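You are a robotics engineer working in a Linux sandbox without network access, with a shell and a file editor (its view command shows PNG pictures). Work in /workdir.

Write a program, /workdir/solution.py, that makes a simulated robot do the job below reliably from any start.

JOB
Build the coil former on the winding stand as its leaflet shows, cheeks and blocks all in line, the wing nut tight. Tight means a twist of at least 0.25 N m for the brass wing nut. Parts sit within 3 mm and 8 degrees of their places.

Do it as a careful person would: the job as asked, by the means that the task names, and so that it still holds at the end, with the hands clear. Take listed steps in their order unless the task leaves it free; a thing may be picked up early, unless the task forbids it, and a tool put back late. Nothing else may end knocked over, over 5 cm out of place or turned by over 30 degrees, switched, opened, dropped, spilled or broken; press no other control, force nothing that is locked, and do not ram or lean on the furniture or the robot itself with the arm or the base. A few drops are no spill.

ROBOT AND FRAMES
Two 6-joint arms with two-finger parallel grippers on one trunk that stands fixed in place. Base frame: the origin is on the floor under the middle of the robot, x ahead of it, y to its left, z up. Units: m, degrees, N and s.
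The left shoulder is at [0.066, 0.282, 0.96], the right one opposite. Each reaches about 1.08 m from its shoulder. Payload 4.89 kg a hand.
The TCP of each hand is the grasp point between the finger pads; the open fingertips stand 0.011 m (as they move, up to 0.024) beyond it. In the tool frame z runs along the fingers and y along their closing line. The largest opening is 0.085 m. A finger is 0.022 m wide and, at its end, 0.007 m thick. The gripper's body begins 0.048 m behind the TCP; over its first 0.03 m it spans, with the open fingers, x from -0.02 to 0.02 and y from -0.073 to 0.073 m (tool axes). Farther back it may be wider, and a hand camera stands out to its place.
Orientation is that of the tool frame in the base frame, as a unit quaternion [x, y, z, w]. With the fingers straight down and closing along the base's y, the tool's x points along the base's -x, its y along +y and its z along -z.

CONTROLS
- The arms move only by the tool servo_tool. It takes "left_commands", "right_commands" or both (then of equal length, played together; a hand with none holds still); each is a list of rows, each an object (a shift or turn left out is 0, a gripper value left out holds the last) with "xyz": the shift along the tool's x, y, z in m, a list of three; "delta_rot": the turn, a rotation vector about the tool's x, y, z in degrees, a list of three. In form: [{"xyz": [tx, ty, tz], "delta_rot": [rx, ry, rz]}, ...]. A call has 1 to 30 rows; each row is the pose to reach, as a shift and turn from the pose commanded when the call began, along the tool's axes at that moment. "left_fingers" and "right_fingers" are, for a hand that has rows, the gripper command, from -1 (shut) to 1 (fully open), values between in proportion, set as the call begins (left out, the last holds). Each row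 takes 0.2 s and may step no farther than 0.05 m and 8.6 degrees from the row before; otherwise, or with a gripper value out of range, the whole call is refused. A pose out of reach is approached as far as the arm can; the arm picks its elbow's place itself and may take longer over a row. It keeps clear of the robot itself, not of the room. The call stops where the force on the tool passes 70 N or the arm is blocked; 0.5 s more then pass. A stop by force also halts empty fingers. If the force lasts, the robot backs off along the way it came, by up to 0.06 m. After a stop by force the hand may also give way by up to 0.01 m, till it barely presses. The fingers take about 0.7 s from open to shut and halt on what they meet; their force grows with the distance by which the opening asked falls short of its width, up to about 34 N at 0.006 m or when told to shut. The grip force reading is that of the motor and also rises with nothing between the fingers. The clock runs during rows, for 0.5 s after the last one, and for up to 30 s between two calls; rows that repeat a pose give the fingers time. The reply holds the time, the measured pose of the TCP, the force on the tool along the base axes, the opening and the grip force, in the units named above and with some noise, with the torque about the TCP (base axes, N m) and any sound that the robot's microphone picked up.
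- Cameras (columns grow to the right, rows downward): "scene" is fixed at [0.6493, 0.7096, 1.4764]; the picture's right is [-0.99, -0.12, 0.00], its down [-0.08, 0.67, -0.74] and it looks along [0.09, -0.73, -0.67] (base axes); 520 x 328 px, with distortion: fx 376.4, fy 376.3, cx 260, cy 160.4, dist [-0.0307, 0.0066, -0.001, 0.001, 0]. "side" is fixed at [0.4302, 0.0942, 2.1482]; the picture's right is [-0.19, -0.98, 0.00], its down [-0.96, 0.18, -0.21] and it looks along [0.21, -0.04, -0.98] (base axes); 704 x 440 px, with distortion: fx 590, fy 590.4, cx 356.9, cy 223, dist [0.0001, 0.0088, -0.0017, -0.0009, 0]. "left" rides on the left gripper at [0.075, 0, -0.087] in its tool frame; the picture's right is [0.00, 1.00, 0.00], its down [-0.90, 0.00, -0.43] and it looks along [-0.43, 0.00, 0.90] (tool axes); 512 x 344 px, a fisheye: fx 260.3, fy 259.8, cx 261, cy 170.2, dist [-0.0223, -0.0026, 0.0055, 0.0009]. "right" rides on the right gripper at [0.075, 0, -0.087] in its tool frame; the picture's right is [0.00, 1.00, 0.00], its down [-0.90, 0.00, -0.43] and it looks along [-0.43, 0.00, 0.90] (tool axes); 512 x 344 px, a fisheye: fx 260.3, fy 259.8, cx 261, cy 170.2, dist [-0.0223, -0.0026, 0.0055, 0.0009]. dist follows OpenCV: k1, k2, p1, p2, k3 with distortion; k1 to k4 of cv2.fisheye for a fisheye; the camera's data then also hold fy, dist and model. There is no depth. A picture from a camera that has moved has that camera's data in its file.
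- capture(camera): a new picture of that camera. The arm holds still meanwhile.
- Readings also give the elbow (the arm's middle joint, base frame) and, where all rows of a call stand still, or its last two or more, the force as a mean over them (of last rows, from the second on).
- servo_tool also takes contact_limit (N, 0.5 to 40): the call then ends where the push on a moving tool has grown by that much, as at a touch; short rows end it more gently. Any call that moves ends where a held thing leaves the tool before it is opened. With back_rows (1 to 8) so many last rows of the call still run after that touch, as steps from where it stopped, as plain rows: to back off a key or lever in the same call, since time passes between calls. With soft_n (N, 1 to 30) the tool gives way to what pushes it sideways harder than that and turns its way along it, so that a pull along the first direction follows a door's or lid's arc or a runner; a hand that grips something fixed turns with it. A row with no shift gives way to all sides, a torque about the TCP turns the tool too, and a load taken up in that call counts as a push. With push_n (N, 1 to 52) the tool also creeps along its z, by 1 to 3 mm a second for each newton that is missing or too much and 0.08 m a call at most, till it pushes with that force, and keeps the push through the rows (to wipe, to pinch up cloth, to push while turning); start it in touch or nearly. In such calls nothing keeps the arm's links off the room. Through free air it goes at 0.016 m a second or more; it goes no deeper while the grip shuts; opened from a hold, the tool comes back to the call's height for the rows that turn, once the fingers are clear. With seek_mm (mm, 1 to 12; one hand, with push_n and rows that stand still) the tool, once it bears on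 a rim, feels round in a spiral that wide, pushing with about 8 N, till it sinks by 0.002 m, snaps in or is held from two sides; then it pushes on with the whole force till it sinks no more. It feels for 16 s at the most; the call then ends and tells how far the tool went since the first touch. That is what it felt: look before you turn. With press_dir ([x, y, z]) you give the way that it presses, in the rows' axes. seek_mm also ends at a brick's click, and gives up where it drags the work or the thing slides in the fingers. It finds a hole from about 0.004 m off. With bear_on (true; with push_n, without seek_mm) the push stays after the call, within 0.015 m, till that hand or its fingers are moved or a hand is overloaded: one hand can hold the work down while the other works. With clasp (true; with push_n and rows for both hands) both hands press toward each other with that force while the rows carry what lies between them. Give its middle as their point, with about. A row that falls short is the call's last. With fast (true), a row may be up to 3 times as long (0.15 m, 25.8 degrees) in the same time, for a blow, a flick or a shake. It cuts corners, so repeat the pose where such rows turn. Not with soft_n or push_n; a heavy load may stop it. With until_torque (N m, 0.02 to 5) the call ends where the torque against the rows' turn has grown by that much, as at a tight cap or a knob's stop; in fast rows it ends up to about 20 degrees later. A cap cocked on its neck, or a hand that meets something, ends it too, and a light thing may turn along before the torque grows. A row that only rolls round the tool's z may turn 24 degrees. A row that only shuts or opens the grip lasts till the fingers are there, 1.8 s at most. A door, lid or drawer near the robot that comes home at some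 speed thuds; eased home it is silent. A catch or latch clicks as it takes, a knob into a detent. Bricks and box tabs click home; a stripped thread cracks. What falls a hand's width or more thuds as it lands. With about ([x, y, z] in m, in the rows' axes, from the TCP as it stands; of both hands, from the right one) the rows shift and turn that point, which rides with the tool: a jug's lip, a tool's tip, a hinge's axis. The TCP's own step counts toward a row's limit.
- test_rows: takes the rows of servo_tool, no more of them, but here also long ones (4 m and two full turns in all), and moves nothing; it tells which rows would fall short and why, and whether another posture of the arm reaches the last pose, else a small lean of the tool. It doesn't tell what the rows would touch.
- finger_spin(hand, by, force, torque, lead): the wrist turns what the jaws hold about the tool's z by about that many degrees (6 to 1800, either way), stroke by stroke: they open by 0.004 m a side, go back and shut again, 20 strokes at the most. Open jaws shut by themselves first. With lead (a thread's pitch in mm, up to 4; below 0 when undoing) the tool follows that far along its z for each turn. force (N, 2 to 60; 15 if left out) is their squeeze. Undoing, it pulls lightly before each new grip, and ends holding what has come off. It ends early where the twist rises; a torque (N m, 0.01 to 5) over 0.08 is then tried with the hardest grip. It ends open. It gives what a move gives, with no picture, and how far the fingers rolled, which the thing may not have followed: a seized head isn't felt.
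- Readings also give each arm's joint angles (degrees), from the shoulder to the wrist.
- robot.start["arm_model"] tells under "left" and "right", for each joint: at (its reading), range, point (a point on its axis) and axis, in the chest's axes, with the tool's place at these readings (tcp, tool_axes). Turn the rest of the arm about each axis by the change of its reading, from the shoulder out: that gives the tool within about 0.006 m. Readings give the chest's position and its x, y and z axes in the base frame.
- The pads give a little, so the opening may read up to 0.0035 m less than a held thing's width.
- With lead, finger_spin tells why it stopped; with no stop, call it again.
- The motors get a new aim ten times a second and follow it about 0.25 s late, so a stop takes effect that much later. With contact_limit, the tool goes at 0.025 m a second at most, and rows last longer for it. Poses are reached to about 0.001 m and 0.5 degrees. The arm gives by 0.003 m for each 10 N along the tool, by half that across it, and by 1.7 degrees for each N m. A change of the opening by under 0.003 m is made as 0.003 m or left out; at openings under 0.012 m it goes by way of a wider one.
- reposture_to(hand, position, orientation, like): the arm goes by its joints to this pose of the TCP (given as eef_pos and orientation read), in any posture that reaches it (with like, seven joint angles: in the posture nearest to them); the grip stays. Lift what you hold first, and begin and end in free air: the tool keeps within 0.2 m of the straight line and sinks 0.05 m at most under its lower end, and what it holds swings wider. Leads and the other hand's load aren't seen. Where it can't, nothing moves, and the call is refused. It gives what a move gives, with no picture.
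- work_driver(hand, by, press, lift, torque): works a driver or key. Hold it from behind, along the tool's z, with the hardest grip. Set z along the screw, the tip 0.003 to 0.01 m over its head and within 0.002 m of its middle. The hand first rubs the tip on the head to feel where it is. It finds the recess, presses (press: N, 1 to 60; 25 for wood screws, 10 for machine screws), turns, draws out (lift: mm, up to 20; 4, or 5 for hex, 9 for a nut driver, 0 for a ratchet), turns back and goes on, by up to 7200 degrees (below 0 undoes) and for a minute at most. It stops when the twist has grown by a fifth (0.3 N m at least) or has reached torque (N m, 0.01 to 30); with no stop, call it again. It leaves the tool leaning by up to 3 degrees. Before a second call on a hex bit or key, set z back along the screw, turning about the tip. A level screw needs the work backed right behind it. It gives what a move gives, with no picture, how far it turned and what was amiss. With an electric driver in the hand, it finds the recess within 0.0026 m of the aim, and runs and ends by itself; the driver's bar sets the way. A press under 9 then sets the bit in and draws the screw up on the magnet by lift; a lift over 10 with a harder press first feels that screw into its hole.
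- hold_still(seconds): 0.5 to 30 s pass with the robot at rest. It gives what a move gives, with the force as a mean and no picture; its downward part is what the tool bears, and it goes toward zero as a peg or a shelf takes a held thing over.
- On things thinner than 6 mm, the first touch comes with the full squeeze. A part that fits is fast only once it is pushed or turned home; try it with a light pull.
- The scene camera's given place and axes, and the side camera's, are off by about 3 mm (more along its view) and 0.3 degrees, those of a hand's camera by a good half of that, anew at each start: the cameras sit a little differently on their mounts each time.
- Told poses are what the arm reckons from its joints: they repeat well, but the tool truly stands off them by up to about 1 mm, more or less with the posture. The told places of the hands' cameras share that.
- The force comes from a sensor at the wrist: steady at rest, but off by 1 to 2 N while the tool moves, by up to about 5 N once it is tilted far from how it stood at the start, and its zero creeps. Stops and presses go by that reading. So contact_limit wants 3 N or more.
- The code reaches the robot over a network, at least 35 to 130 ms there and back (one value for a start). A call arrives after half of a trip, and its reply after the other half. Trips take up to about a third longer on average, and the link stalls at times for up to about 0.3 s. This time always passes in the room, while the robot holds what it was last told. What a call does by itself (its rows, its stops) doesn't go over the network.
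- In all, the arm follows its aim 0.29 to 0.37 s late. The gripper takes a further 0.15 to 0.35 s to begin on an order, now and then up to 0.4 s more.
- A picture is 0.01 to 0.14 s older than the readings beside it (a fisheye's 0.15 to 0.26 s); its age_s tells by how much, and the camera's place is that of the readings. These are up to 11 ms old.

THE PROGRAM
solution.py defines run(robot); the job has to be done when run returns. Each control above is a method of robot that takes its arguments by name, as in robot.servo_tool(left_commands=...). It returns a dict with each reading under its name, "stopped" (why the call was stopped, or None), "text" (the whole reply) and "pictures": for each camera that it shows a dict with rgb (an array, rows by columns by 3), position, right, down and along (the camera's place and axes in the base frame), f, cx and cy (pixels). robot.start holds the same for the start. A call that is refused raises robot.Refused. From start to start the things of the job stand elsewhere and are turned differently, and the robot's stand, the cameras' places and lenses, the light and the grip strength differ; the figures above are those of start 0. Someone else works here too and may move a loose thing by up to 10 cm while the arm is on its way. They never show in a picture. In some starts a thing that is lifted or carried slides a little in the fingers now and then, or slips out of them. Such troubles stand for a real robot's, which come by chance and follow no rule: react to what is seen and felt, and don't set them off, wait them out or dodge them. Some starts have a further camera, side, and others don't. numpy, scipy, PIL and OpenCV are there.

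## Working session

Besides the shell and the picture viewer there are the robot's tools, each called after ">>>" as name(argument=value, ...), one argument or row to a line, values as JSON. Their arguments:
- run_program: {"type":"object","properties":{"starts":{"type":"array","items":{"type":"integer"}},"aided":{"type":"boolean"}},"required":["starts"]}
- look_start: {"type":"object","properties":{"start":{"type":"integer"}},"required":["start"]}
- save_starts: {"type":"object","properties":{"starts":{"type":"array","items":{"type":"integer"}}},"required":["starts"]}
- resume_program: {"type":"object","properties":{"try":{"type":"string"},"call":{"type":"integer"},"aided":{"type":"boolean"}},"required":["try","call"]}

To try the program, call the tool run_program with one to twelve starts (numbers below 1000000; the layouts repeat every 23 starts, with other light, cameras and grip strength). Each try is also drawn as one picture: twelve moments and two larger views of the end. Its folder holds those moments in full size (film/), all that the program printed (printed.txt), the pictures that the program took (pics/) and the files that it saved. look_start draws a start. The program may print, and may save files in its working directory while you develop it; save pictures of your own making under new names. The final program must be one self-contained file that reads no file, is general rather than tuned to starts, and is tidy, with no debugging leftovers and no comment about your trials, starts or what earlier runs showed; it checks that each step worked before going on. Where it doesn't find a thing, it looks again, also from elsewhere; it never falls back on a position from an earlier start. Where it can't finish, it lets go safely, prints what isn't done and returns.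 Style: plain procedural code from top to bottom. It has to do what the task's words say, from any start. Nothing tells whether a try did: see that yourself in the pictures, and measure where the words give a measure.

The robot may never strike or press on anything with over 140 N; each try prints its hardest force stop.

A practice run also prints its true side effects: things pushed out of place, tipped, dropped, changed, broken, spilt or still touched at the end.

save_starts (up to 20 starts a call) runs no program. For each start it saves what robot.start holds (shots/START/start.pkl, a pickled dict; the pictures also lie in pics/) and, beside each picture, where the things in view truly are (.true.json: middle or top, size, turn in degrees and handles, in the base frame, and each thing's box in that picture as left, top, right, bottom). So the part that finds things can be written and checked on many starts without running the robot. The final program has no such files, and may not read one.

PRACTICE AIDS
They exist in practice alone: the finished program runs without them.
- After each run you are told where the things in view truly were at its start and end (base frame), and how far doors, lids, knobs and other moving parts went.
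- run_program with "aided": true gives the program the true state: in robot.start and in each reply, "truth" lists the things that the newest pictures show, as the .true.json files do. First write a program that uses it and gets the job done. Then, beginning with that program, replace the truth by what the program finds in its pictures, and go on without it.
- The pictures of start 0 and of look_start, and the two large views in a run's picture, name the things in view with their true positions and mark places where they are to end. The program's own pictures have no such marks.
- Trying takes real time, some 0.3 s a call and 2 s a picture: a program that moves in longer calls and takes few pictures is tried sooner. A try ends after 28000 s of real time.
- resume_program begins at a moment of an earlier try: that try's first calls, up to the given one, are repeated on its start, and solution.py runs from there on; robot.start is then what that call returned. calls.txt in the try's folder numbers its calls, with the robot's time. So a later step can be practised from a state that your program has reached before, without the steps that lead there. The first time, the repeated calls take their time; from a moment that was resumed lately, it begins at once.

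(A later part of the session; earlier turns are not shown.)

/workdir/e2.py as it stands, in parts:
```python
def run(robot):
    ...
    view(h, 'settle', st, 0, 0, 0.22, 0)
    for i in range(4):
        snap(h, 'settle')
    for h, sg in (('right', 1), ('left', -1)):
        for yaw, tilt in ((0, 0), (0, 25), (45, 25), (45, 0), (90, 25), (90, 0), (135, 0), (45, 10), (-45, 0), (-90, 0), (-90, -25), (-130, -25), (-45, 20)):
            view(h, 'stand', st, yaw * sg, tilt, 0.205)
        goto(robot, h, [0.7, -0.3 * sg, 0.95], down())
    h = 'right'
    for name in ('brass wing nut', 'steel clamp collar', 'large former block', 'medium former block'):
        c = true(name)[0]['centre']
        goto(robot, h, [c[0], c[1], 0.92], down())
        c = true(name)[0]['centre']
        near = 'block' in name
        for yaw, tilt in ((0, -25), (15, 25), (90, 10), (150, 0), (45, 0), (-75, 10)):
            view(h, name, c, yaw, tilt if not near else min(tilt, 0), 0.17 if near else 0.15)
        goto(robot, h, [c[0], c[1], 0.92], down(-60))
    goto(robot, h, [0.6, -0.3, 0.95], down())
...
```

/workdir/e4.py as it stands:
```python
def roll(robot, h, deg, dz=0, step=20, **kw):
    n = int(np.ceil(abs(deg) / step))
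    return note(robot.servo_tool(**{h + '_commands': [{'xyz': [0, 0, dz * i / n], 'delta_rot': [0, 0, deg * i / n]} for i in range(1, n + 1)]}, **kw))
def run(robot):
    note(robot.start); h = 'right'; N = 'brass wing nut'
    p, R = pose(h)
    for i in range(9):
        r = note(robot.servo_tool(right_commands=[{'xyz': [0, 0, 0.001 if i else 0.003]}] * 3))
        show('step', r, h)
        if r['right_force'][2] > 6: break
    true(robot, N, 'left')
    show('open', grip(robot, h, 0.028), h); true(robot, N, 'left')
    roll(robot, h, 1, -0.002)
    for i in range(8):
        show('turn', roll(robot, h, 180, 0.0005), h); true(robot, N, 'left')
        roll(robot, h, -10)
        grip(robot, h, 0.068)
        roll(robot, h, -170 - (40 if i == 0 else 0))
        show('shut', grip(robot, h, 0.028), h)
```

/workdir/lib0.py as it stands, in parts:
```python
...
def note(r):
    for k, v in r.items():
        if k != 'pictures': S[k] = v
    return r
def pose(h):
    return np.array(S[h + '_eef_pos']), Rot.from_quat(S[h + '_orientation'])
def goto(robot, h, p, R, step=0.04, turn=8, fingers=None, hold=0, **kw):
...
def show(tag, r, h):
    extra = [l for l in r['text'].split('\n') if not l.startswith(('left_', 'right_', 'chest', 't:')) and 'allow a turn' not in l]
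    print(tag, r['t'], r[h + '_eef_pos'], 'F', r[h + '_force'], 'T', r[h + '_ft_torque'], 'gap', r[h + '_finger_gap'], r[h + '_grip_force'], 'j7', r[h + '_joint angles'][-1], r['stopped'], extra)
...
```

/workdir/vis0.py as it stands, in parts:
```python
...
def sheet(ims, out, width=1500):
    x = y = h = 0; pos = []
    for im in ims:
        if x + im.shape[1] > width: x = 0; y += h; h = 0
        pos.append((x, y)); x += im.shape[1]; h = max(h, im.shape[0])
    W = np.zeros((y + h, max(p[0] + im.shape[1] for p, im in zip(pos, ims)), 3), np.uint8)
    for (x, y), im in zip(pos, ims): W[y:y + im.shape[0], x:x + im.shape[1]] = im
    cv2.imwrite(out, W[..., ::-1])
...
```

View /workdir/v/m.png

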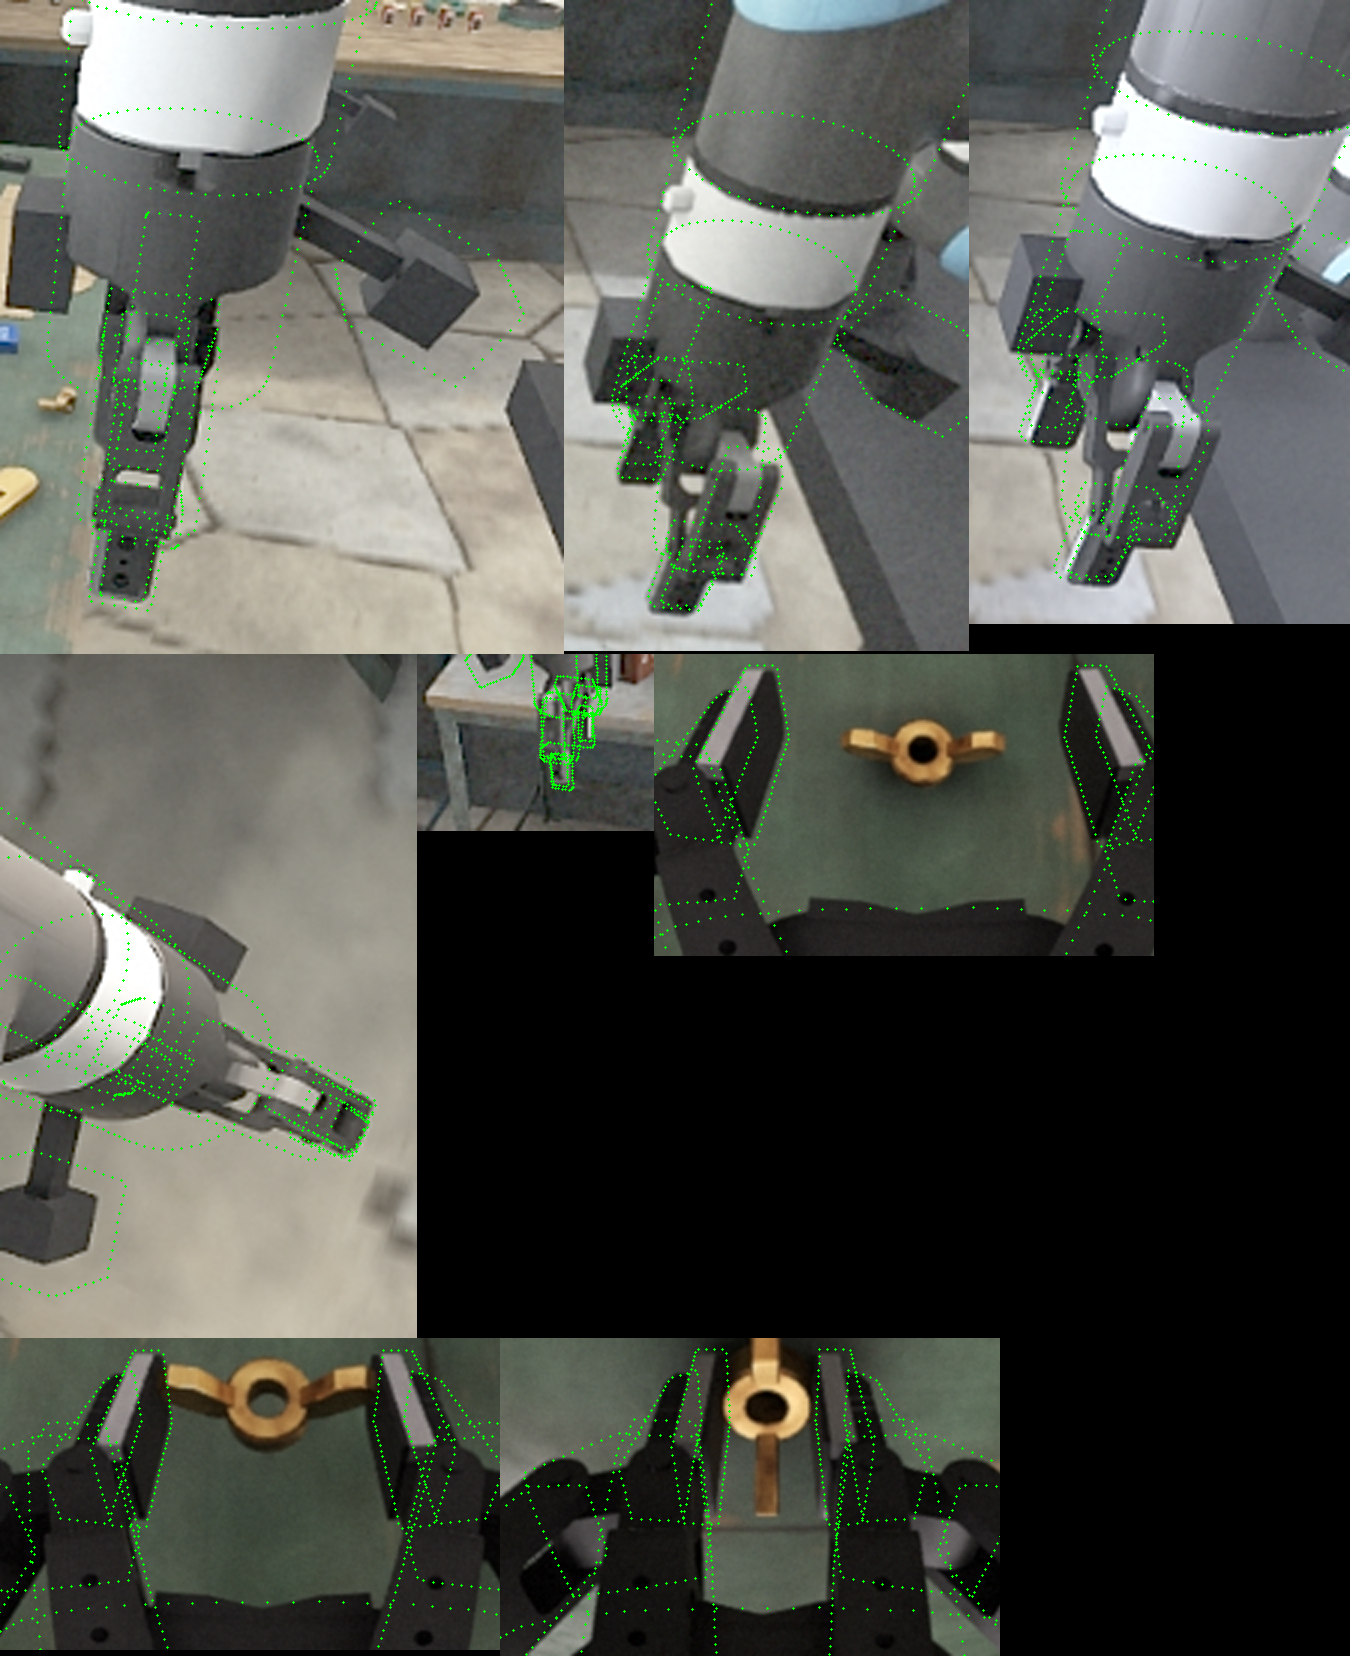

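```bash
cd /workdir; mkdir -p src; cat > src/1_shapes.py <<'E'
"""Build the coil former: thread cheeks, blocks and collar onto the arbor, then tighten the wing nut.

Poses are 4 x 4 matrices in the base frame. A thing's origin is the middle of its underside and
its x runs along its length. Lengths are in metres and angles in degrees.
"""
import itertools

import cv2
import numpy as np
from numpy.linalg import inv, norm
from scipy import ndimage
from scipy.spatial import ConvexHull
from scipy.spatial.transform import Rotation

UP = np.array([0.0, 0.0, 1.0])
BENCH = 0.73                # height of the bench top
BOARD = 0.010               # thickness of the parts board
RIBS = 0.018                # height of the board's ribs
PLATE = 0.049               # height of the stand's plate, where the stack begins
SHOULDER = 0.107            # height at which the square arbor ends and the stud begins
STUD = 0.130                # height of the stud's end
LEAD_IN = 0.002             # the nut sinks this far onto the stud before its thread takes
PITCH = 0.0015
BOSS = 0.023                # diameter of the nut's boss
SPAN = 0.054                # width of the nut across its wings
WING_TIP = 0.0195           # height at which the nut is widest
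NUT = 'wing nut'
STACK = ['first large cheek', 'large block', 'second large cheek', 'medium block',
         'medium cheek', 'small block', 'small cheek', 'collar']


# ---------------------------------------------------------------- geometry

def shift(offset):
    pose = np.eye(4)
    pose[:3, 3] = offset
    return pose


def turn(x=0.0, y=0.0, z=0.0):
    """The pose that turns by this rotation vector."""
    pose = np.eye(4)
    pose[:3, :3] = cv2.Rodrigues(np.radians([x, y, z], dtype=float))[0]
    return pose


def turn_of(pose):
    return Rotation.from_matrix(pose[:3, :3]).as_rotvec(degrees=True)


def about(point, motion):
    """The same motion, made about a point."""
    return shift(point) @ motion @ shift(-np.asarray(point))


def apply(pose, points):
    return np.asarray(points, float) @ pose[:3, :3].T + pose[:3, 3]


def unit(vectors):
    return vectors / (norm(vectors, axis=-1, keepdims=True) + 1e-12)


def heading(vector):
    return np.degrees(np.arctan2(vector[1], vector[0]))


def tilt_of(pose):
    return np.degrees(np.arccos(np.clip(pose[2, 2], -1, 1)))


def wrap(angle, period=360):
    return (angle + period / 2) % period - period / 2


def rectangle(length, width):
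    return np.array([[1, 1], [-1, 1], [-1, -1], [1, -1]]) * [length / 2, width / 2]


def oval(length, width):
    angle = (np.arange(32) + 0.5) * np.pi / 16
    return np.c_[np.cos(angle) * width + np.sign(np.cos(angle)) * (length - width), np.sin(angle) * width] / 2


def prism(ring, low, high):
    """A convex solid, given by its two rims."""
    return np.array([np.c_[ring, np.full(len(ring), level)] for level in (low, high)])


def along_ring(ring, spacing):
    """Evenly spaced points round a closed polygon, and its direction at each."""
    sides = np.roll(ring, -1, axis=0) - ring
    ends = np.r_[0, np.cumsum(norm(sides, axis=1))]
    count = max(8, round(ends[-1] / spacing))
    way = (np.arange(count) + 0.5) * ends[-1] / count
    side = np.searchsorted(ends, way) - 1
    return ring[side] + unit(sides[side]) * (way - ends[side])[:, None], unit(sides[side])


# ---------------------------------------------------------------- what the things look like

def make_shape(colour, solids, holes=(), period=180, rests=(np.eye(4),), painted=None):
    """A thing's solids, the ways it can rest, and sample points on all its rims.

    The first `painted` solids have the colour. A turn by `period` leaves the thing the same.
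    """
    size = np.ptp(np.vstack([solid.reshape(-1, 3) for solid in solids]), axis=0)
    rims = []
    for number, solid in enumerate(list(solids) + list(holes)):
        rise = solid[1, 0] - solid[0, 0]
        hole = number >= len(solids)
        for ring, to_other in [(solid[1], -rise), (solid[0], rise)]:
            for point, tangent in zip(*along_ring(ring, max(0.001, size.max() / 60))):
                outward = unit(np.cross(tangent, rise)) * (-1 if hole else 1)
                rims.append((point, tangent, outward, to_other, number, hole))
    shape = dict(zip(('point', 'tangent', 'outward', 'to_other', 'solid', 'hole'), map(np.array, zip(*rims))))
    return dict(shape, colour=colour, solids=solids, holes=holes, period=period, rests=rests, size=size,
                painted=painted or len(solids), faces=[faces_of(solid) for solid in solids])


def faces_of(solid):
    return np.unique(ConvexHull(solid.reshape(-1, 3)).equations.round(7), axis=0)


def former_part(colour, length, width, height, levels):
    return make_shape(colour, [prism(oval(length, width), 0, height)],
                      [prism(rectangle(0.0126, 0.0126), 0, height)], rests=[shift(UP * z) for z in levels])


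def wing_nut():
    outline = np.array([[9, 2.2], [14.4, 3.2], [23, 11.5], [26.5, 19.5],
                        [25, 24.3], [20.8, 27.3], [14.6, 23.6], [8.2, 12.2]]) / 1000
    wing = apply(turn(x=90), prism(outline, -0.0024, 0.0024))
    middle = shift(UP * -0.014)
    on_side = shift(UP * 0.0115) @ turn(x=90) @ middle
    on_tips = shift(UP * 0.0092) @ turn(x=118) @ middle
    return make_shape('brass', [prism(oval(0.022, 0.022), 0, 0.0122), wing, apply(turn(z=180), wing)],
                      [prism(oval(0.0105, 0.0105), 0, 0.0122)], period=360, rests=[on_side, on_tips, np.eye(4)])


SHAPES = {
    'first large cheek': former_part('red', 0.1203, 0.0574, 0.005, (RIBS, 0)),
    'second large cheek': former_part('red', 0.1203, 0.0574, 0.005, (RIBS, 0)),
    'medium cheek': former_part('red', 0.1004, 0.0484, 0.005, (RIBS, 0)),
    'small cheek': former_part('red', 0.0804, 0.0394, 0.005, (RIBS, 0)),
    'large block': former_part('wood', 0.1029, 0.0436, 0.013, (0,)),
    'medium block': former_part('wood', 0.0849, 0.0347, 0.013, (0,)),
    'small block': former_part('wood', 0.0670, 0.0257, 0.013, (0,)),
    'collar': make_shape('grey', [prism(oval(0.0275, 0.0275), 0, 0.010)],
                         [prism(oval(0.0116, 0.0116), 0, 0.010)], period=1),
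    NUT: wing_nut(),
    'stand': make_shape('blue', [prism(rectangle(0.126, 0.087), 0, 0.008),
                                 prism(rectangle(0.089, 0.039), PLATE - 0.005, PLATE),
                                 prism(rectangle(0.012, 0.012), PLATE, SHOULDER - 0.003),
                                 prism(oval(0.0088, 0.0088), SHOULDER, STUD)], painted=1),
    'leaflet': make_shape('grey', [apply(turn(x=60) @ shift([0, up / 2, 0]), prism(rectangle(0.42, up), -1e-4, 0))
                                   for up in (0.08, 0.305)], period=360, painted=1),
    'board': make_shape('warm', [prism(rectangle(0.28, 0.2), 0, BOARD)]),
    'spool': make_shape('grey', [prism(oval(0.072, 0.072), 0.063, 0.066)], period=1),
    'blue carton': make_shape('blue', [prism(rectangle(0.044, 0.044), 0, 0.017)], period=90),
    'red carton': make_shape('red', [prism(rectangle(0.038, 0.038), 0, 0.020)], period=90),
}


def tip_depth(gap):
    """How far the fingertips stand beyond the TCP: the fingers swing on links."""
    return np.sqrt(0.0575 ** 2 - (gap / 2 - 0.0056) ** 2) - 0.033


def jaw_solids(gap):
    """Pads, finger links and palm in the tool frame."""
    y, z = gap / 2, tip_depth(gap)
    profiles = [(0.022, [(y, z), (y + 0.0075, z), (y + 0.0075, z - 0.038), (y, z - 0.038)]),
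                (0.015, [(y + 0.007, z - 0.003), (y + 0.013, z - 0.008), (y + 0.018, z - 0.04), (y + 0.007, z - 0.04)]),
                (0.027, [(y, z - 0.036), (y + 0.018, z - 0.036), (y + 0.036, z - 0.044), (y + 0.03, z - 0.058)]),
                (0.039, [(y + 0.002, z - 0.04), (y + 0.015, z - 0.042), (0.02, -0.08), (0.007, -0.075)]),
                (0.027, [(y + 0.02, z - 0.048), (y + 0.036, z - 0.044), (0.075, -0.07), (0.06, -0.095)]),
                (0.040, [(0, -0.05), (0.025, -0.05), (0.04, -0.095), (0, -0.095)])]
    half = [prism(np.array(ring), -width / 2, width / 2)[..., [2, 0, 1]] for width, ring in profiles]
    return half + [solid * [1, -1, 1] for solid in half]


def wrist_solids():
    """The gripper's housing, its plug box, the hand camera and the wrist in the tool frame."""
    camera = shift([0.075, 0, -0.087]) @ turn(y=-25.4)
    return [prism(oval(0.08, 0.08), -0.19, -0.085), prism(oval(0.1, 0.1), -0.3, -0.19),
            prism(rectangle(0.022, 0.044) - [0.047, 0], -0.13, -0.083),
            apply(camera, prism(rectangle(0.03, 0.03), -0.028, 0))]


E
cat > src/2_vision.py <<'E'
# ---------------------------------------------------------------- pictures

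def project(view, points):
    """The pixels at which points show."""
    x, y, z = np.moveaxis(apply(inv(view['pose']), points), -1, 0)
    k = np.r_[view.get('dist', []), np.zeros(5)]
    if view.get('model') == 'fisheye':
        radius = np.hypot(x, y) + 1e-12
        angle = np.arctan2(radius, z)
        scale = angle * np.polyval([k[3], k[2], k[1], k[0], 1], angle ** 2) / radius
        u, v = x * scale, y * scale
    else:
        x, y = x / np.maximum(z, 0.01), y / np.maximum(z, 0.01)
        square = np.minimum(x * x + y * y, 2)
        scale = np.polyval([k[4], k[1], k[0], 1], square)
        u = x * scale + 2 * k[2] * x * y + k[3] * (square + 2 * x * x)
        v = y * scale + 2 * k[3] * x * y + k[2] * (square + 2 * y * y)
    return np.stack([view['f'] * u + view['cx'], view.get('fy', view['f']) * v + view['cy']], axis=-1)


def sample(image, pixels, outside=0):
    pixels = pixels.astype(np.float32)
    return cv2.remap(image, pixels[..., 0], pixels[..., 1], cv2.INTER_LINEAR, borderValue=outside)


def filled(size, outlines):
    """A mask of the convex hulls of these sets of pixels."""
    mask = np.zeros(size, np.uint8)
    for outline in outlines:
        corners = np.round(np.clip(outline, -5000, 5000).reshape(-1, 2) * 16).astype(np.int32)
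        cv2.fillConvexPoly(mask, cv2.convexHull(corners), 1, shift=4)
    return mask > 0


def ramp(value, low, high):
    return np.clip((value - low) / (high - low), 0, 1)


def colour_maps(rgb, clear):
    """How well each pixel fits each material. The green bench serves as the reference for light and cast."""
    red, green, blue = np.moveaxis(np.log(cv2.GaussianBlur(rgb, (0, 0), 0.8) + 6), -1, 0)
    tones = np.stack([red - green, green - blue, (red + green + blue) / 3])
    greenness = cv2.blur(np.minimum(green - red + 0.04, green - blue - 0.04), (11, 11))
    bench = clear & (greenness > np.percentile(greenness[clear], 96) - 0.035)
    redder, yellower, brighter = tones - np.median(tones[:, bench], axis=1)[:, None, None]
    warmer = redder + yellower
    return {'red': ramp(redder, 0.35, 0.55) * ramp(redder - yellower, 0.15, 0.35),
            'wood': ramp(warmer + 0.4 * np.maximum(brighter, 0), 0.15, 0.4) * ramp(yellower, -0.08, 0.02)
            * ramp(redder - yellower, 0.4, 0.25),
            'brass': ramp(warmer + 0.3 * np.maximum(brighter, 0), 0.12, 0.4) * ramp(redder - yellower, 0.4, 0.2),
            'warm': ramp(warmer + 0.3 * np.maximum(brighter, 0), 0.12, 0.3) * ramp(yellower, -0.14, -0.06),
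            'grey': ramp(redder - yellower, 0.1, 0.2) * ramp(abs(warmer + 0.04), 0.28, 0.14),
            'blue': ramp(-warmer, 0.25, 0.5)}


def make_view(picture, blockers=(), correction=np.eye(4)):
    """A picture with its camera's pose, the pixels that no blocker covers, and its colour maps."""
    told = shift(picture['position'])
    told[:3, :3] = Rotation.from_matrix(np.array([picture[key] for key in ('right', 'down', 'along')]).T).as_matrix()
    view = dict(picture, pose=told @ correction, rgb=np.asarray(picture['rgb'], np.float32))
    covered = filled(view['rgb'].shape[:2], [project(view, solid) for solid in blockers])
    if view.get('model') == 'fisheye':
        rows, columns = np.indices(covered.shape)
        covered |= np.hypot(columns - view['cx'], rows - view['cy']) > view['f']
    view['clear'] = ndimage.binary_erosion(~covered, iterations=3)
    view['colours'] = colour_maps(view['rgb'], view['clear'])
    return view


def template(shape, pose, sight, level, cell):
    """What a thing covers of a level plane, seen along `sight`, as a filter: its colour inside, none around."""
    half = int((norm(shape['size'][:2]) / 2 + 0.015) / cell) + 4

    def cover(solids):
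        points = [apply(pose, solid) for solid in solids]
        return filled((2 * half + 1,) * 2,
                      [(p - sight * (p[..., 2:] - level) / sight[2])[..., :2] / cell + half for p in points])

    body = cover(shape['solids'][:shape['painted']])
    hole = cover([hole[1] for hole in shape['holes'] if pose[2, 2] > 0.9])
    inside = body & ~hole
    around = ndimage.binary_dilation(body, iterations=3) & ~cover(shape['solids']) | ndimage.binary_erosion(hole)
    return (inside / max(inside.sum(), 1) - around / max(around.sum(), 1)).astype(np.float32)


def sightings(view, shape, centre, radius, count):
    """The best few places within a radius where a thing's colour has its outline, as (match, pose)."""
    cell = max(np.clip(shape['size'][1] / 18, 0.0015, 0.008), radius / 200)
    level = min(0.01, shape['size'][2] / 2) + shape['solids'][0][..., 2].min()
    steps = np.arange(-radius - shape['size'][0], radius + shape['size'][0], cell)
    x, y = np.meshgrid(centre[0] + steps, centre[1] + steps)
    colour = np.where(view['clear'], view['colours'][shape['colour']], 0.3).astype(np.float32)
    sight = np.array([centre[0], centre[1], BENCH]) - view['pose'][:3, 3]
    found = []
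    for rest in shape['rests']:
        height = level + (rest[2, 3] if rest[2, 2] > 0.9 else 0)
        plan = sample(colour, project(view, np.stack([x, y, np.full_like(x, BENCH + height)], axis=-1)), 0.3)
        poses = [turn(z=yaw) @ rest for yaw in range(0, shape['period'], 10)]
        matches = np.array([cv2.filter2D(plan, -1, template(shape, pose, sight, height, cell)) for pose in poses])
        best = matches.max(axis=0) * (np.hypot(x - centre[0], y - centre[1]) < radius)
        for _ in range(count):
            at = np.unravel_index(best.argmax(), best.shape)
            found.append((best[at], shift([x[at], y[at], BENCH]) @ poses[matches[:, at[0], at[1]].argmax()]))
            best[np.hypot(x - x[at], y - y[at]) < shape['size'][0] / 2 + 0.01] = 0
    return [sighting for sighting in found if sighting[0] > 0.25]


def hidden(points, eye, faces, margin):
    """Which points a convex solid hides from the eye."""
    near = points @ faces[:, :3].T + faces[:, 3] - margin
    far = faces[:, :3] @ eye + faces[:, 3] - margin
    crossing = near / np.where(abs(near - far) > 1e-12, near - far, 1e-12)
    enters = np.where(near > 0, np.where(far > 0, 2, crossing), 0).max(axis=1)
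    leaves = np.where((near <= 0) & (far > 0), crossing, 1).min(axis=1)
    return enters < leaves


def find_edges(view, shape, pose, reach):
    """For each rim point in sight: the point, the edge found within `reach` pixels of it,
    the direction across that edge, how much the point counts, and how distinct the edge is."""
    eye = apply(inv(pose), view['pose'][:3, 3])
    sight = unit(eye - shape['point'])
    end_shows = (sight * shape['to_other']).sum(axis=1) < 0
    side_shows = (sight * shape['outward']).sum(axis=1) > 0
    shows = end_shows | side_shows & ~shape['hole']
    for number, faces in enumerate(shape['faces']):
        shows &= (shape['solid'] == number) | ~hidden(shape['point'] + sight * 0.002, eye, faces, 0.0005)
    points = apply(pose, shape['point'][shows])
    pixels = project(view, points)
    along = unit(project(view, points + shape['tangent'][shows] @ pose[:3, :3].T * 1e-4) - pixels)
    across = along[:, ::-1] * [1, -1]
    depth = abs(((project(view, points + shape['to_other'][shows] @ pose[:3, :3].T) - pixels) * across).sum(axis=1))
    counts = np.where(end_shows[shows], 1.0, 0.3) * np.where(side_shows[shows] & (depth > 0.5) & (depth < 3.5), 0.2, 1)
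    counts *= sample(view['clear'].astype(np.float32), pixels[None])[0] > 0.99

    steps = np.arange(-reach - 1.5, reach + 1.6, 0.5)
    line = pixels[:, None] + across[:, None] * steps[:, None]
    profile = np.mean([sample(view['rgb'], line + along[:, None] * side) for side in (-1.5, -0.5, 0.5, 1.5)], axis=0)
    slope = 2 * norm(ndimage.gaussian_filter1d(profile, 1.2, axis=1, order=1, mode='nearest'), axis=2)
    before, middle, after = slope[:, :-2], slope[:, 1:-1], slope[:, 2:]
    peaks = middle * ((middle >= before) & (middle > after) & (abs(steps[1:-1]) <= reach))
    at = np.arange(len(points)), (peaks * np.exp(-(steps[1:-1] / reach) ** 2)).argmax(axis=1)
    fine = (before[at] - after[at]) / np.minimum(before[at] - 2 * middle[at] + after[at], -1e-6)
    offset = steps[at[1] + 1] + np.clip(fine, -1, 1) / 4
    distinct = ramp(peaks[at] / (profile.mean(axis=(1, 2)) + 30), 0.02, 0.08)
    return points, pixels + across * offset[:, None], across, counts, distinct


def fit(views, shape, pose, spread, axes=np.eye(3), lens_spread=(1e-7,) * 6, reaches=(6, 4, 3, 2, 1.5)):
    """Move a thing till its rims lie on the pictures' edges.

    `spread` tells how far it may be off along and about `axes`; `lens_spread` tells the same of the
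    camera on its mount. Returns the share of the rims that was seen, the pose, and the camera's correction.
    """
    stiffness = np.r_[spread, lens_spread] ** -2.0
    pivot = apply(pose, UP * min(shape['size'][2] / 2, 0.02))
    change = np.zeros(12)

    def current():
        motion = shift(axes @ change[:3]) @ about(pivot, turn(*axes @ change[3:6]))
        correction = shift(change[6:9]) @ turn(*change[9:])
        return motion @ pose, correction, [dict(view, pose=view['pose'] @ correction) for view in views]

    for reach in reaches:
        found_at, _, cameras = current()
        edges = [find_edges(view, shape, found_at, reach) for view in cameras]
        for _ in range(3):
            moved, _, cameras = current()
            normal, pull, seen, expected = np.diag(stiffness), stiffness * change, 0.0, 1.0
            for view, (points, pixels, across, counts, distinct) in zip(cameras, edges):
                points = apply(moved @ inv(found_at), points)
                misses = ((project(view, points + np.eye(4)[:, None, 1:] * 1e-5) - pixels) * across).sum(axis=2)
                miss, slope = misses[0], (misses[1:] - misses[0]).T / 1e-5
                lens, eye = view['pose'][:3, :3], view['pose'][:3, 3]
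                rows = np.c_[slope @ axes, np.radians(np.cross(points - pivot, slope)) @ axes,
                             -slope @ lens, -np.radians(np.cross(points - eye, slope)) @ lens]
                weight = counts * distinct / (1 + (2.5 * miss / reach) ** 2) ** 2
                normal = normal + rows.T @ (rows * weight[:, None])
                pull = pull + rows.T @ (weight * miss)
                seen += (counts * distinct * ramp(abs(miss), 1.3, 0.6)).sum()
                expected += counts.sum()
            change -= np.linalg.solve(normal, pull)
    return seen / expected, *current()[:2]


RESTING = (0.02, 0.02, 0.0003, 0.3, 0.3, 20)
LOOSE = (0.02, 0.02, 0.01, 12, 12, 20)


def recognise(view, shape, centre, radius, count=1):
    """Places where a thing may rest near a centre, best first, as (score, pose)."""
    found = sightings(view, shape, centre, radius, count)
    if radius > 0.15:
        places = [pose[:3, 3] for _, pose in sorted(found, key=lambda item: -item[0])]
        places = [p for i, p in enumerate(places) if all(norm((p - q)[:2]) > 0.025 for q in places[:i])]
        found = [item for place in places[:count] for item in sightings(view, shape, place, 0.03, 1)]
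    results = []
    for match, pose in found:
        seen, pose, _ = fit([view], shape, pose, RESTING)
        results.append((seen * ramp(match, 0.1, 0.7), pose))
    return sorted(results, key=lambda item: -item[0])


E
cat > dev.py <<'E'
import pickle, glob, json, os, time, sys
for f in sorted(glob.glob('/workdir/src/[0-9]*.py')): exec(compile(open(f).read(), f, 'exec'))
from vis0 import sheet
np.set_printoptions(precision=2, suppress=True, linewidth=220)
lay = pickle.load(open('/workdir/layouts.pkl', 'rb'))
def short(n): return {'brass wing nut': NUT, 'steel clamp collar': 'collar', 'ribbed parts board':'board','coil former leaflet':'leaflet','white wire spool':'spool'}.get(n, n.replace(' former', ''))
def overlay(view, shape, pose, scale=4, pad=10, size=None):
    P, E, n, c, d = find_edges(view, shape, pose, 1.5); uv = project(view, P)
    lo = np.clip(uv.min(0) - pad, 0, np.array(view['rgb'].shape[1::-1])-20).astype(int); hi = np.maximum((uv.max(0) + pad).astype(int),lo+20)
    im = view['rgb'][lo[1]:hi[1], lo[0]:hi[0]].astype(np.uint8)
    if size: scale = size / max(im.shape)
    im = cv2.resize(im, None, fx=scale, fy=scale, interpolation=cv2.INTER_CUBIC)
    for p, w in zip(uv, c):
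        if w > 0: cv2.circle(im, tuple(np.round((p - lo + .5) * scale - .5).astype(int).tolist()), 1 if scale>2.5 else 0, (0, 255, 0) if w > .5 else (0, 160, 255), -1)
    return im
def start_views(d):
    out = {}
    for cam, pic in d['pictures'].items():
        b = []
        if cam in ('left', 'right'):
            T = shift(d[cam + '_eef_pos']); T[:3, :3] = Rotation.from_quat(d[cam + '_orientation']).as_matrix()
            b = [apply(T, s) for s in jaw_solids(.085)]
        out[cam] = make_view(pic, b)
    return out
E
cat > t.py <<'E'
from dev import *
for s in sorted(map(int,os.listdir('shots'))):
    d=pickle.load(open(f'shots/{s}/start.pkl','rb')); V=start_views(d); st,yaw,_=lay[s%23]
    t0=time.time();o=f'{s:4d} '
    for cam in ('scene','right','left'):
        r=recognise(V[cam],SHAPES['stand'],[.75,0],.5,3)
        o+=' '.join('%.2f%s'%(a,'*' if norm((p[:3,3]-st)[:2])<.02 else ' ') for a,p in r[:2]).ljust(12)+'|'
    for cam in ('scene','right','left'):
        r=recognise(V[cam],SHAPES['leaflet'],st,.33,4)
        o+=' '.join('%.2f(%.3f %.3f %d)'%(a,*(p[:2,3]-st[:2]),heading(p[:,0])) for a,p in r[:1]).ljust(25)+'|'
    print(o,'%.1fs'%(time.time()-t0))
E
python3 t.py
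```

```text
   0 0.81* 0.18  |0.11        |0.12        |0.39(0.190 0.155 -93)    |0.17(0.179 -0.021 86)    |0.48(0.191 0.135 86)     | 0.8s
   1 0.79* 0.25  |0.21        |0.46*       |0.35(0.148 0.206 -96)    |0.19(0.140 0.051 83)     |0.49(-0.263 -0.043 89)   | 1.0s
   2 0.77* 0.17  |0.22* 0.06  |0.77*       |0.27(0.228 0.004 91)     |0.46(0.224 -0.015 89)    |0.18(-0.266 -0.076 89)   | 0.9s
   3 0.69* 0.27  |0.66*       |0.60*       |0.45(-0.034 0.123 -3)    |0.42(0.053 -0.258 -179)  |0.43(0.076 -0.256 0)     | 1.1s
   4 0.73* 0.27  |0.56*       |0.69*       |0.49(0.192 0.114 -88)    |0.11(0.001 0.158 98)     |0.35(-0.271 -0.074 89)   | 0.9s
   5 0.57* 0.10  |0.63*       |0.79* 0.11  |0.55(0.209 0.089 -87)    |0.44(0.202 0.014 93)     |0.37(-0.260 0.119 89)    | 1.0s
   6 0.66* 0.09  |0.44*       |0.58*       |0.68(0.200 0.051 -95)    |0.30(0.184 -0.051 84)    |0.26(-0.265 -0.086 89)   | 1.0s
   7 0.70* 0.14  |0.16*       |0.12        |0.45(-0.255 0.202 89)    |0.20(0.142 -0.071 79)    |0.44(0.188 0.180 78)     | 0.9s
   8 0.77* 0.33  |0.55*       |0.71*       |0.40(0.147 0.052 -76)    |0.54(0.176 -0.069 103)   |0.45(-0.259 0.159 90)    | 1.1s
   9 0.81* 0.14  |0.52*       |            |0.53(0.185 -0.007 -81)   |0.54(0.173 0.004 98)     |0.17(0.165 0.094 -81)    | 1.0s
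  10 0.76* 0.23  |0.23* 0.09  |0.71* 0.16  |0.47(0.178 0.044 -93)    |0.38(0.173 -0.063 86)    |0.11(0.274 0.201 172)    | 1.0s
  11 0.60* 0.09  |0.42*       |0.71*       |0.41(0.192 0.105 -94)    |0.11(0.180 -0.035 82)    |0.35(-0.270 -0.122 89)   | 0.9s
  12 0.77* 0.11  |0.70*       |0.77*       |0.72(0.200 0.156 -96)    |0.20(0.160 -0.059 79)    |0.18(0.205 0.170 83)     | 0.9s
  13 0.72* 0.29  |0.38* 0.04  |0.29*       |0.53(0.147 0.048 -98)    |0.18(0.153 0.038 80)     |0.46(-0.266 0.169 89)    | 0.9s
  14 0.68* 0.09  |0.76*       |            |0.66(0.161 -0.004 -86)   |0.43(-0.268 -0.167 89)   |0.16(0.159 0.076 93)     | 0.9s
  15 0.73* 0.04  |0.26  0.14  |0.29        |0.32(0.184 0.011 91)     |0.26(0.172 -0.104 89)    |0.09(0.104 0.112 -129)   | 0.8s
  16 0.82* 0.37  |0.71*       |            |0.46(0.213 -0.083 97)    |0.42(-0.260 -0.138 89)   |0.17(0.180 0.106 96)     | 0.8s
  17 0.79* 0.26  |0.74*       |0.82* 0.22  |0.60(0.212 0.121 -84)    |0.48(0.200 0.078 96)     |0.47(-0.266 0.022 89)    | 0.9s
  18 0.76* 0.30  |0.65*       |0.78* 0.17  |0.55(0.200 -0.033 -89)   |0.61(0.192 -0.030 90)    |0.19(0.125 0.234 -179)   | 0.9s
  19 0.65* 0.05  |0.18        |            |0.40(0.186 0.040 -88)    |0.56(0.182 -0.064 91)    |0.23(0.181 0.015 91)     | 1.0s
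  20 0.69*       |0.74*       |0.59*       |0.43(0.155 -0.265 179)   |0.53(-0.041 0.174 -169)  |0.59(0.005 -0.268 2)     | 1.1s
  21 0.67* 0.12  |0.21  0.11  |0.62*       |0.48(0.158 0.142 -89)    |0.17(0.152 0.064 89)     |0.28(0.154 0.129 89)     | 1.0s
  22 0.77* 0.22  |0.73*       |0.10        |0.50(0.181 0.061 -103)   |0.45(0.153 -0.045 76)    |0.34(0.170 0.009 76)     | 1.0s
 123 0.70* 0.28  |0.64*       |0.10        |0.68(0.162 0.007 -77)    |0.55(0.176 -0.070 103)   |0.21(0.148 0.026 -76)    | 0.9s
 224 0.65* 0.23  |0.66*       |0.78*       |0.43(0.211 0.046 -84)    |0.43(0.209 0.081 95)     |0.38(-0.261 0.015 90)    | 1.1s
 325 0.77*       |0.66* 0.08  |0.48*       |0.33(-0.029 0.126 177)   |0.44(-0.000 -0.257 179)  |0.28(-0.080 0.136 -6)    | 1.3s
 426 0.65* 0.07  |0.43* 0.06  |0.74*       |0.74(0.200 0.159 -96)    |0.13(0.192 0.086 83)     |0.48(0.204 0.159 -96)    | 1.1s
 527 0.78* 0.26  |0.21        |0.25* 0.09  |0.31(0.132 0.079 90)     |0.22(0.151 0.084 89)     |0.31(0.157 0.120 90)     | 0.9s
 628 0.67* 0.24  |0.54*       |            |0.42(0.175 0.120 79)     |0.22(0.136 -0.062 79)    |0.14(-0.055 0.217 15)    | 1.0s
 729 0.73* 0.30  |0.73*       |            |0.58(0.187 0.015 -83)    |0.51(0.186 -0.023 95)    |0.26(0.182 0.046 -83)    | 1.0s
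 830 0.72* 0.18  |0.29* 0.11  |0.57*       |0.38(-0.262 -0.210 90)   |0.22(0.224 -0.020 88)    |                         | 0.9s
 931 0.76* 0.22  |0.29*       |            |0.40(0.188 0.104 -94)    |0.27(0.180 0.009 85)     |0.28(0.192 0.126 85)     | 0.9s
1032 0.80* 0.23  |0.64*       |0.47*       |0.39(-0.004 0.182 -168)  |0.54(-0.039 0.179 -167)  |0.26(0.066 -0.249 3)     | 1.3s
1133 0.75*       |0.38* 0.09  |0.67* 0.18  |0.34(0.213 0.130 -100)   |0.27(0.186 -0.050 84)    |0.06(0.043 -0.005 121)   | 1.1s
1234 0.83* 0.20  |0.13        |0.09        |0.43(0.180 0.117 -90)    |0.40(0.184 -0.007 89)    |0.12(-0.003 0.182 -19)   | 1.1s
1335 0.56* 0.03  |0.36* 0.10  |0.58* 0.21  |0.52(0.139 0.126 -96)    |0.14(0.273 -0.102 -6)    |0.28(-0.266 -0.185 89)   | 1.2s
1436 0.60* 0.13  |0.49*       |0.18  0.07  |0.48(0.179 0.036 -93)    |0.40(0.172 -0.056 86)    |0.33(0.173 0.019 86)     | 1.0s
1537 0.80* 0.22  |0.17        |0.29* 0.09  |0.54(0.192 0.032 -89)    |0.43(0.192 -0.040 91)    |0.10(0.096 0.086 -129)   | 1.0s
1638 0.68* 0.12  |0.35* 0.08  |0.56*       |0.52(0.208 0.074 -86)    |0.36(0.206 0.007 93)     |                         | 0.9s
1739 0.63* 0.13  |0.59*       |0.68*       |0.55(0.153 0.028 -86)    |0.51(0.155 -0.019 93)    |0.36(-0.263 0.007 89)    | 1.2s
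1840 0.74*       |0.69*       |0.68*       |0.43(-0.261 -0.223 90)   |0.37(0.189 0.065 86)     |0.51(-0.258 0.041 89)    | 1.1s
1941 0.66* 0.18  |0.81*       |0.78*       |0.72(0.179 0.034 -80)    |0.50(0.189 -0.057 98)    |0.45(-0.266 -0.070 89)   | 1.1s
2042 0.79* 0.20  |0.69*       |0.40*       |0.24(0.191 0.003 90)     |0.61(0.186 -0.026 90)    |0.09(0.185 0.117 101)    | 1.1s
```

```bash
cd /workdir; python3 - <<'E'
s=open('src/1_shapes.py').read()
a=s.index("    'leaflet': make_shape"); b=s.index("    'board'")
s=s[:a]+"""    'leaflet': make_shape('grey', [apply(LEAFLET_FACE, prism(rectangle(0.42, 0.305) + [0, 0.1525], -1e-4, 0))]),\n"""+s[b:]
s=s.replace("SHAPES = {","LEAFLET_FACE = turn(x=60)\nSHAPES = {")
open('src/1_shapes.py','w').write(s)
E
cat >> src/2_vision.py <<'E'
def find_leaflet(views, stand):
    """The leaflet is a white sheet that leans back and faces the stand, with bench round its foot."""
    inside = [(x, y, 0) for x in (-0.2, -0.1, 0, 0.1, 0.2) for y in (0.01, 0.05, 0.1, 0.28)]
    below = [(x, -0.012, 0) for x in (-0.18, -0.09, 0, 0.09, 0.18)]
    beside = [(x, y, 0) for x in (-0.228, 0.228) for y in (0.01, 0.04, 0.07, 0.1)]
    probes = apply(LEAFLET_FACE, inside + below + beside)
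    weights = np.r_[np.full(len(inside), 0.06), np.full(len(below + beside), -0.1)]
    places = np.array(list(itertools.product(np.arange(-0.3, 0.3, 0.02), np.arange(0.08, 0.36, 0.012), [0])))
    found = []
    for yaw in range(0, 360, 4):
        facing = shift(stand[:3, 3]) @ turn(z=yaw)
        points = apply(facing, places[:, None] + probes)
        match = sum(sample((view['colours']['grey'] - 0.5) * view['clear'], project(view, points)) @ weights
                    for view in views)
        found.append((match.max(), facing @ shift(places[match.argmax()])))
    pose = max(found, key=lambda item: item[0])[1]
    return fit(views, SHAPES['leaflet'], pose, RESTING, reaches=(8, 6, 4, 3))[:2]


E
cat > t.py <<'E'
from dev import *
ims=[]
for s in sorted(map(int,os.listdir('shots')),key=lambda s:s%23):
    d=pickle.load(open(f'shots/{s}/start.pkl','rb')); V=start_views(d); st,yaw,_=lay[s%23]
    t0=time.time()
    a,p=find_leaflet([V[c] for c in ('scene','left','right')],shift([st[0],st[1],.73]))
    print(s%23,'%.2f(%.3f %.3f %d)'%(a,*(p[:2,3]-st[:2]),heading(p[:,0])),end=' | ')
    ims.append(overlay(V['side'],SHAPES['leaflet'],p,size=170))
print(time.time()-t0)
sheet(ims,'v/m.png',1540)
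E
python3 t.py
```

```text
0 0.77(0.186 0.092 -93) | 0 0.77(0.187 0.093 -93) | 1 0.58(0.139 0.125 -96) | 1 0.65(0.136 0.126 -96) | 2 0.92(0.228 0.044 -89) | 2 0.24(-0.266 -0.255 91) | 3 0.46(-0.107 0.138 -4) | 3 0.53(-0.108 0.138 -4) | 4 0.27(0.170 0.117 -98) | 5 0.74(0.211 0.054 -85) | 5 0.83(0.210 0.038 -87) | 6 0.82(0.200 0.051 -95) | 6 0.87(0.198 0.065 -95) | 7 0.74(0.172 0.101 -101) | 7 0.71(0.172 0.099 -101) | 8 0.82(0.159 -0.002 -76) | 8 0.81(0.163 0.000 -75) | 9 0.72(0.174 0.049 -80) | 9 0.89(0.178 0.033 -80) | 10 0.88(0.174 -0.011 -94) | 10 0.84(0.175 -0.010 -93) | 11 0.85(0.187 0.054 -95) | 11 0.83(0.184 0.064 -94) | 12 0.85(0.200 0.159 -96) | 12 0.86(0.199 0.157 -96) | 13 0.82(0.161 0.120 -97) | 14 0.86(0.154 0.001 -85) | 14 0.76(0.160 -0.003 -86) | 15 0.86(0.178 0.033 -90) | 15 0.70(0.178 0.032 -90) | 16 0.82(0.193 0.004 -83) | 16 0.85(0.187 0.002 -83) | 17 0.75(0.212 0.111 -82) | 17 0.70(0.207 0.092 -84) | 18 0.73(0.187 0.025 -90) | 18 0.70(0.198 0.031 -89) | 19 0.75(0.183 -0.012 -88) | 19 0.88(0.192 -0.002 -88) | 20 0.70(-0.037 0.171 6) | 20 0.70(-0.044 0.167 6) | 21 0.87(0.157 0.122 -90) | 21 0.35(0.149 0.047 -89) | 22 0.86(0.168 0.015 -103) | 0.28003716468811035
```

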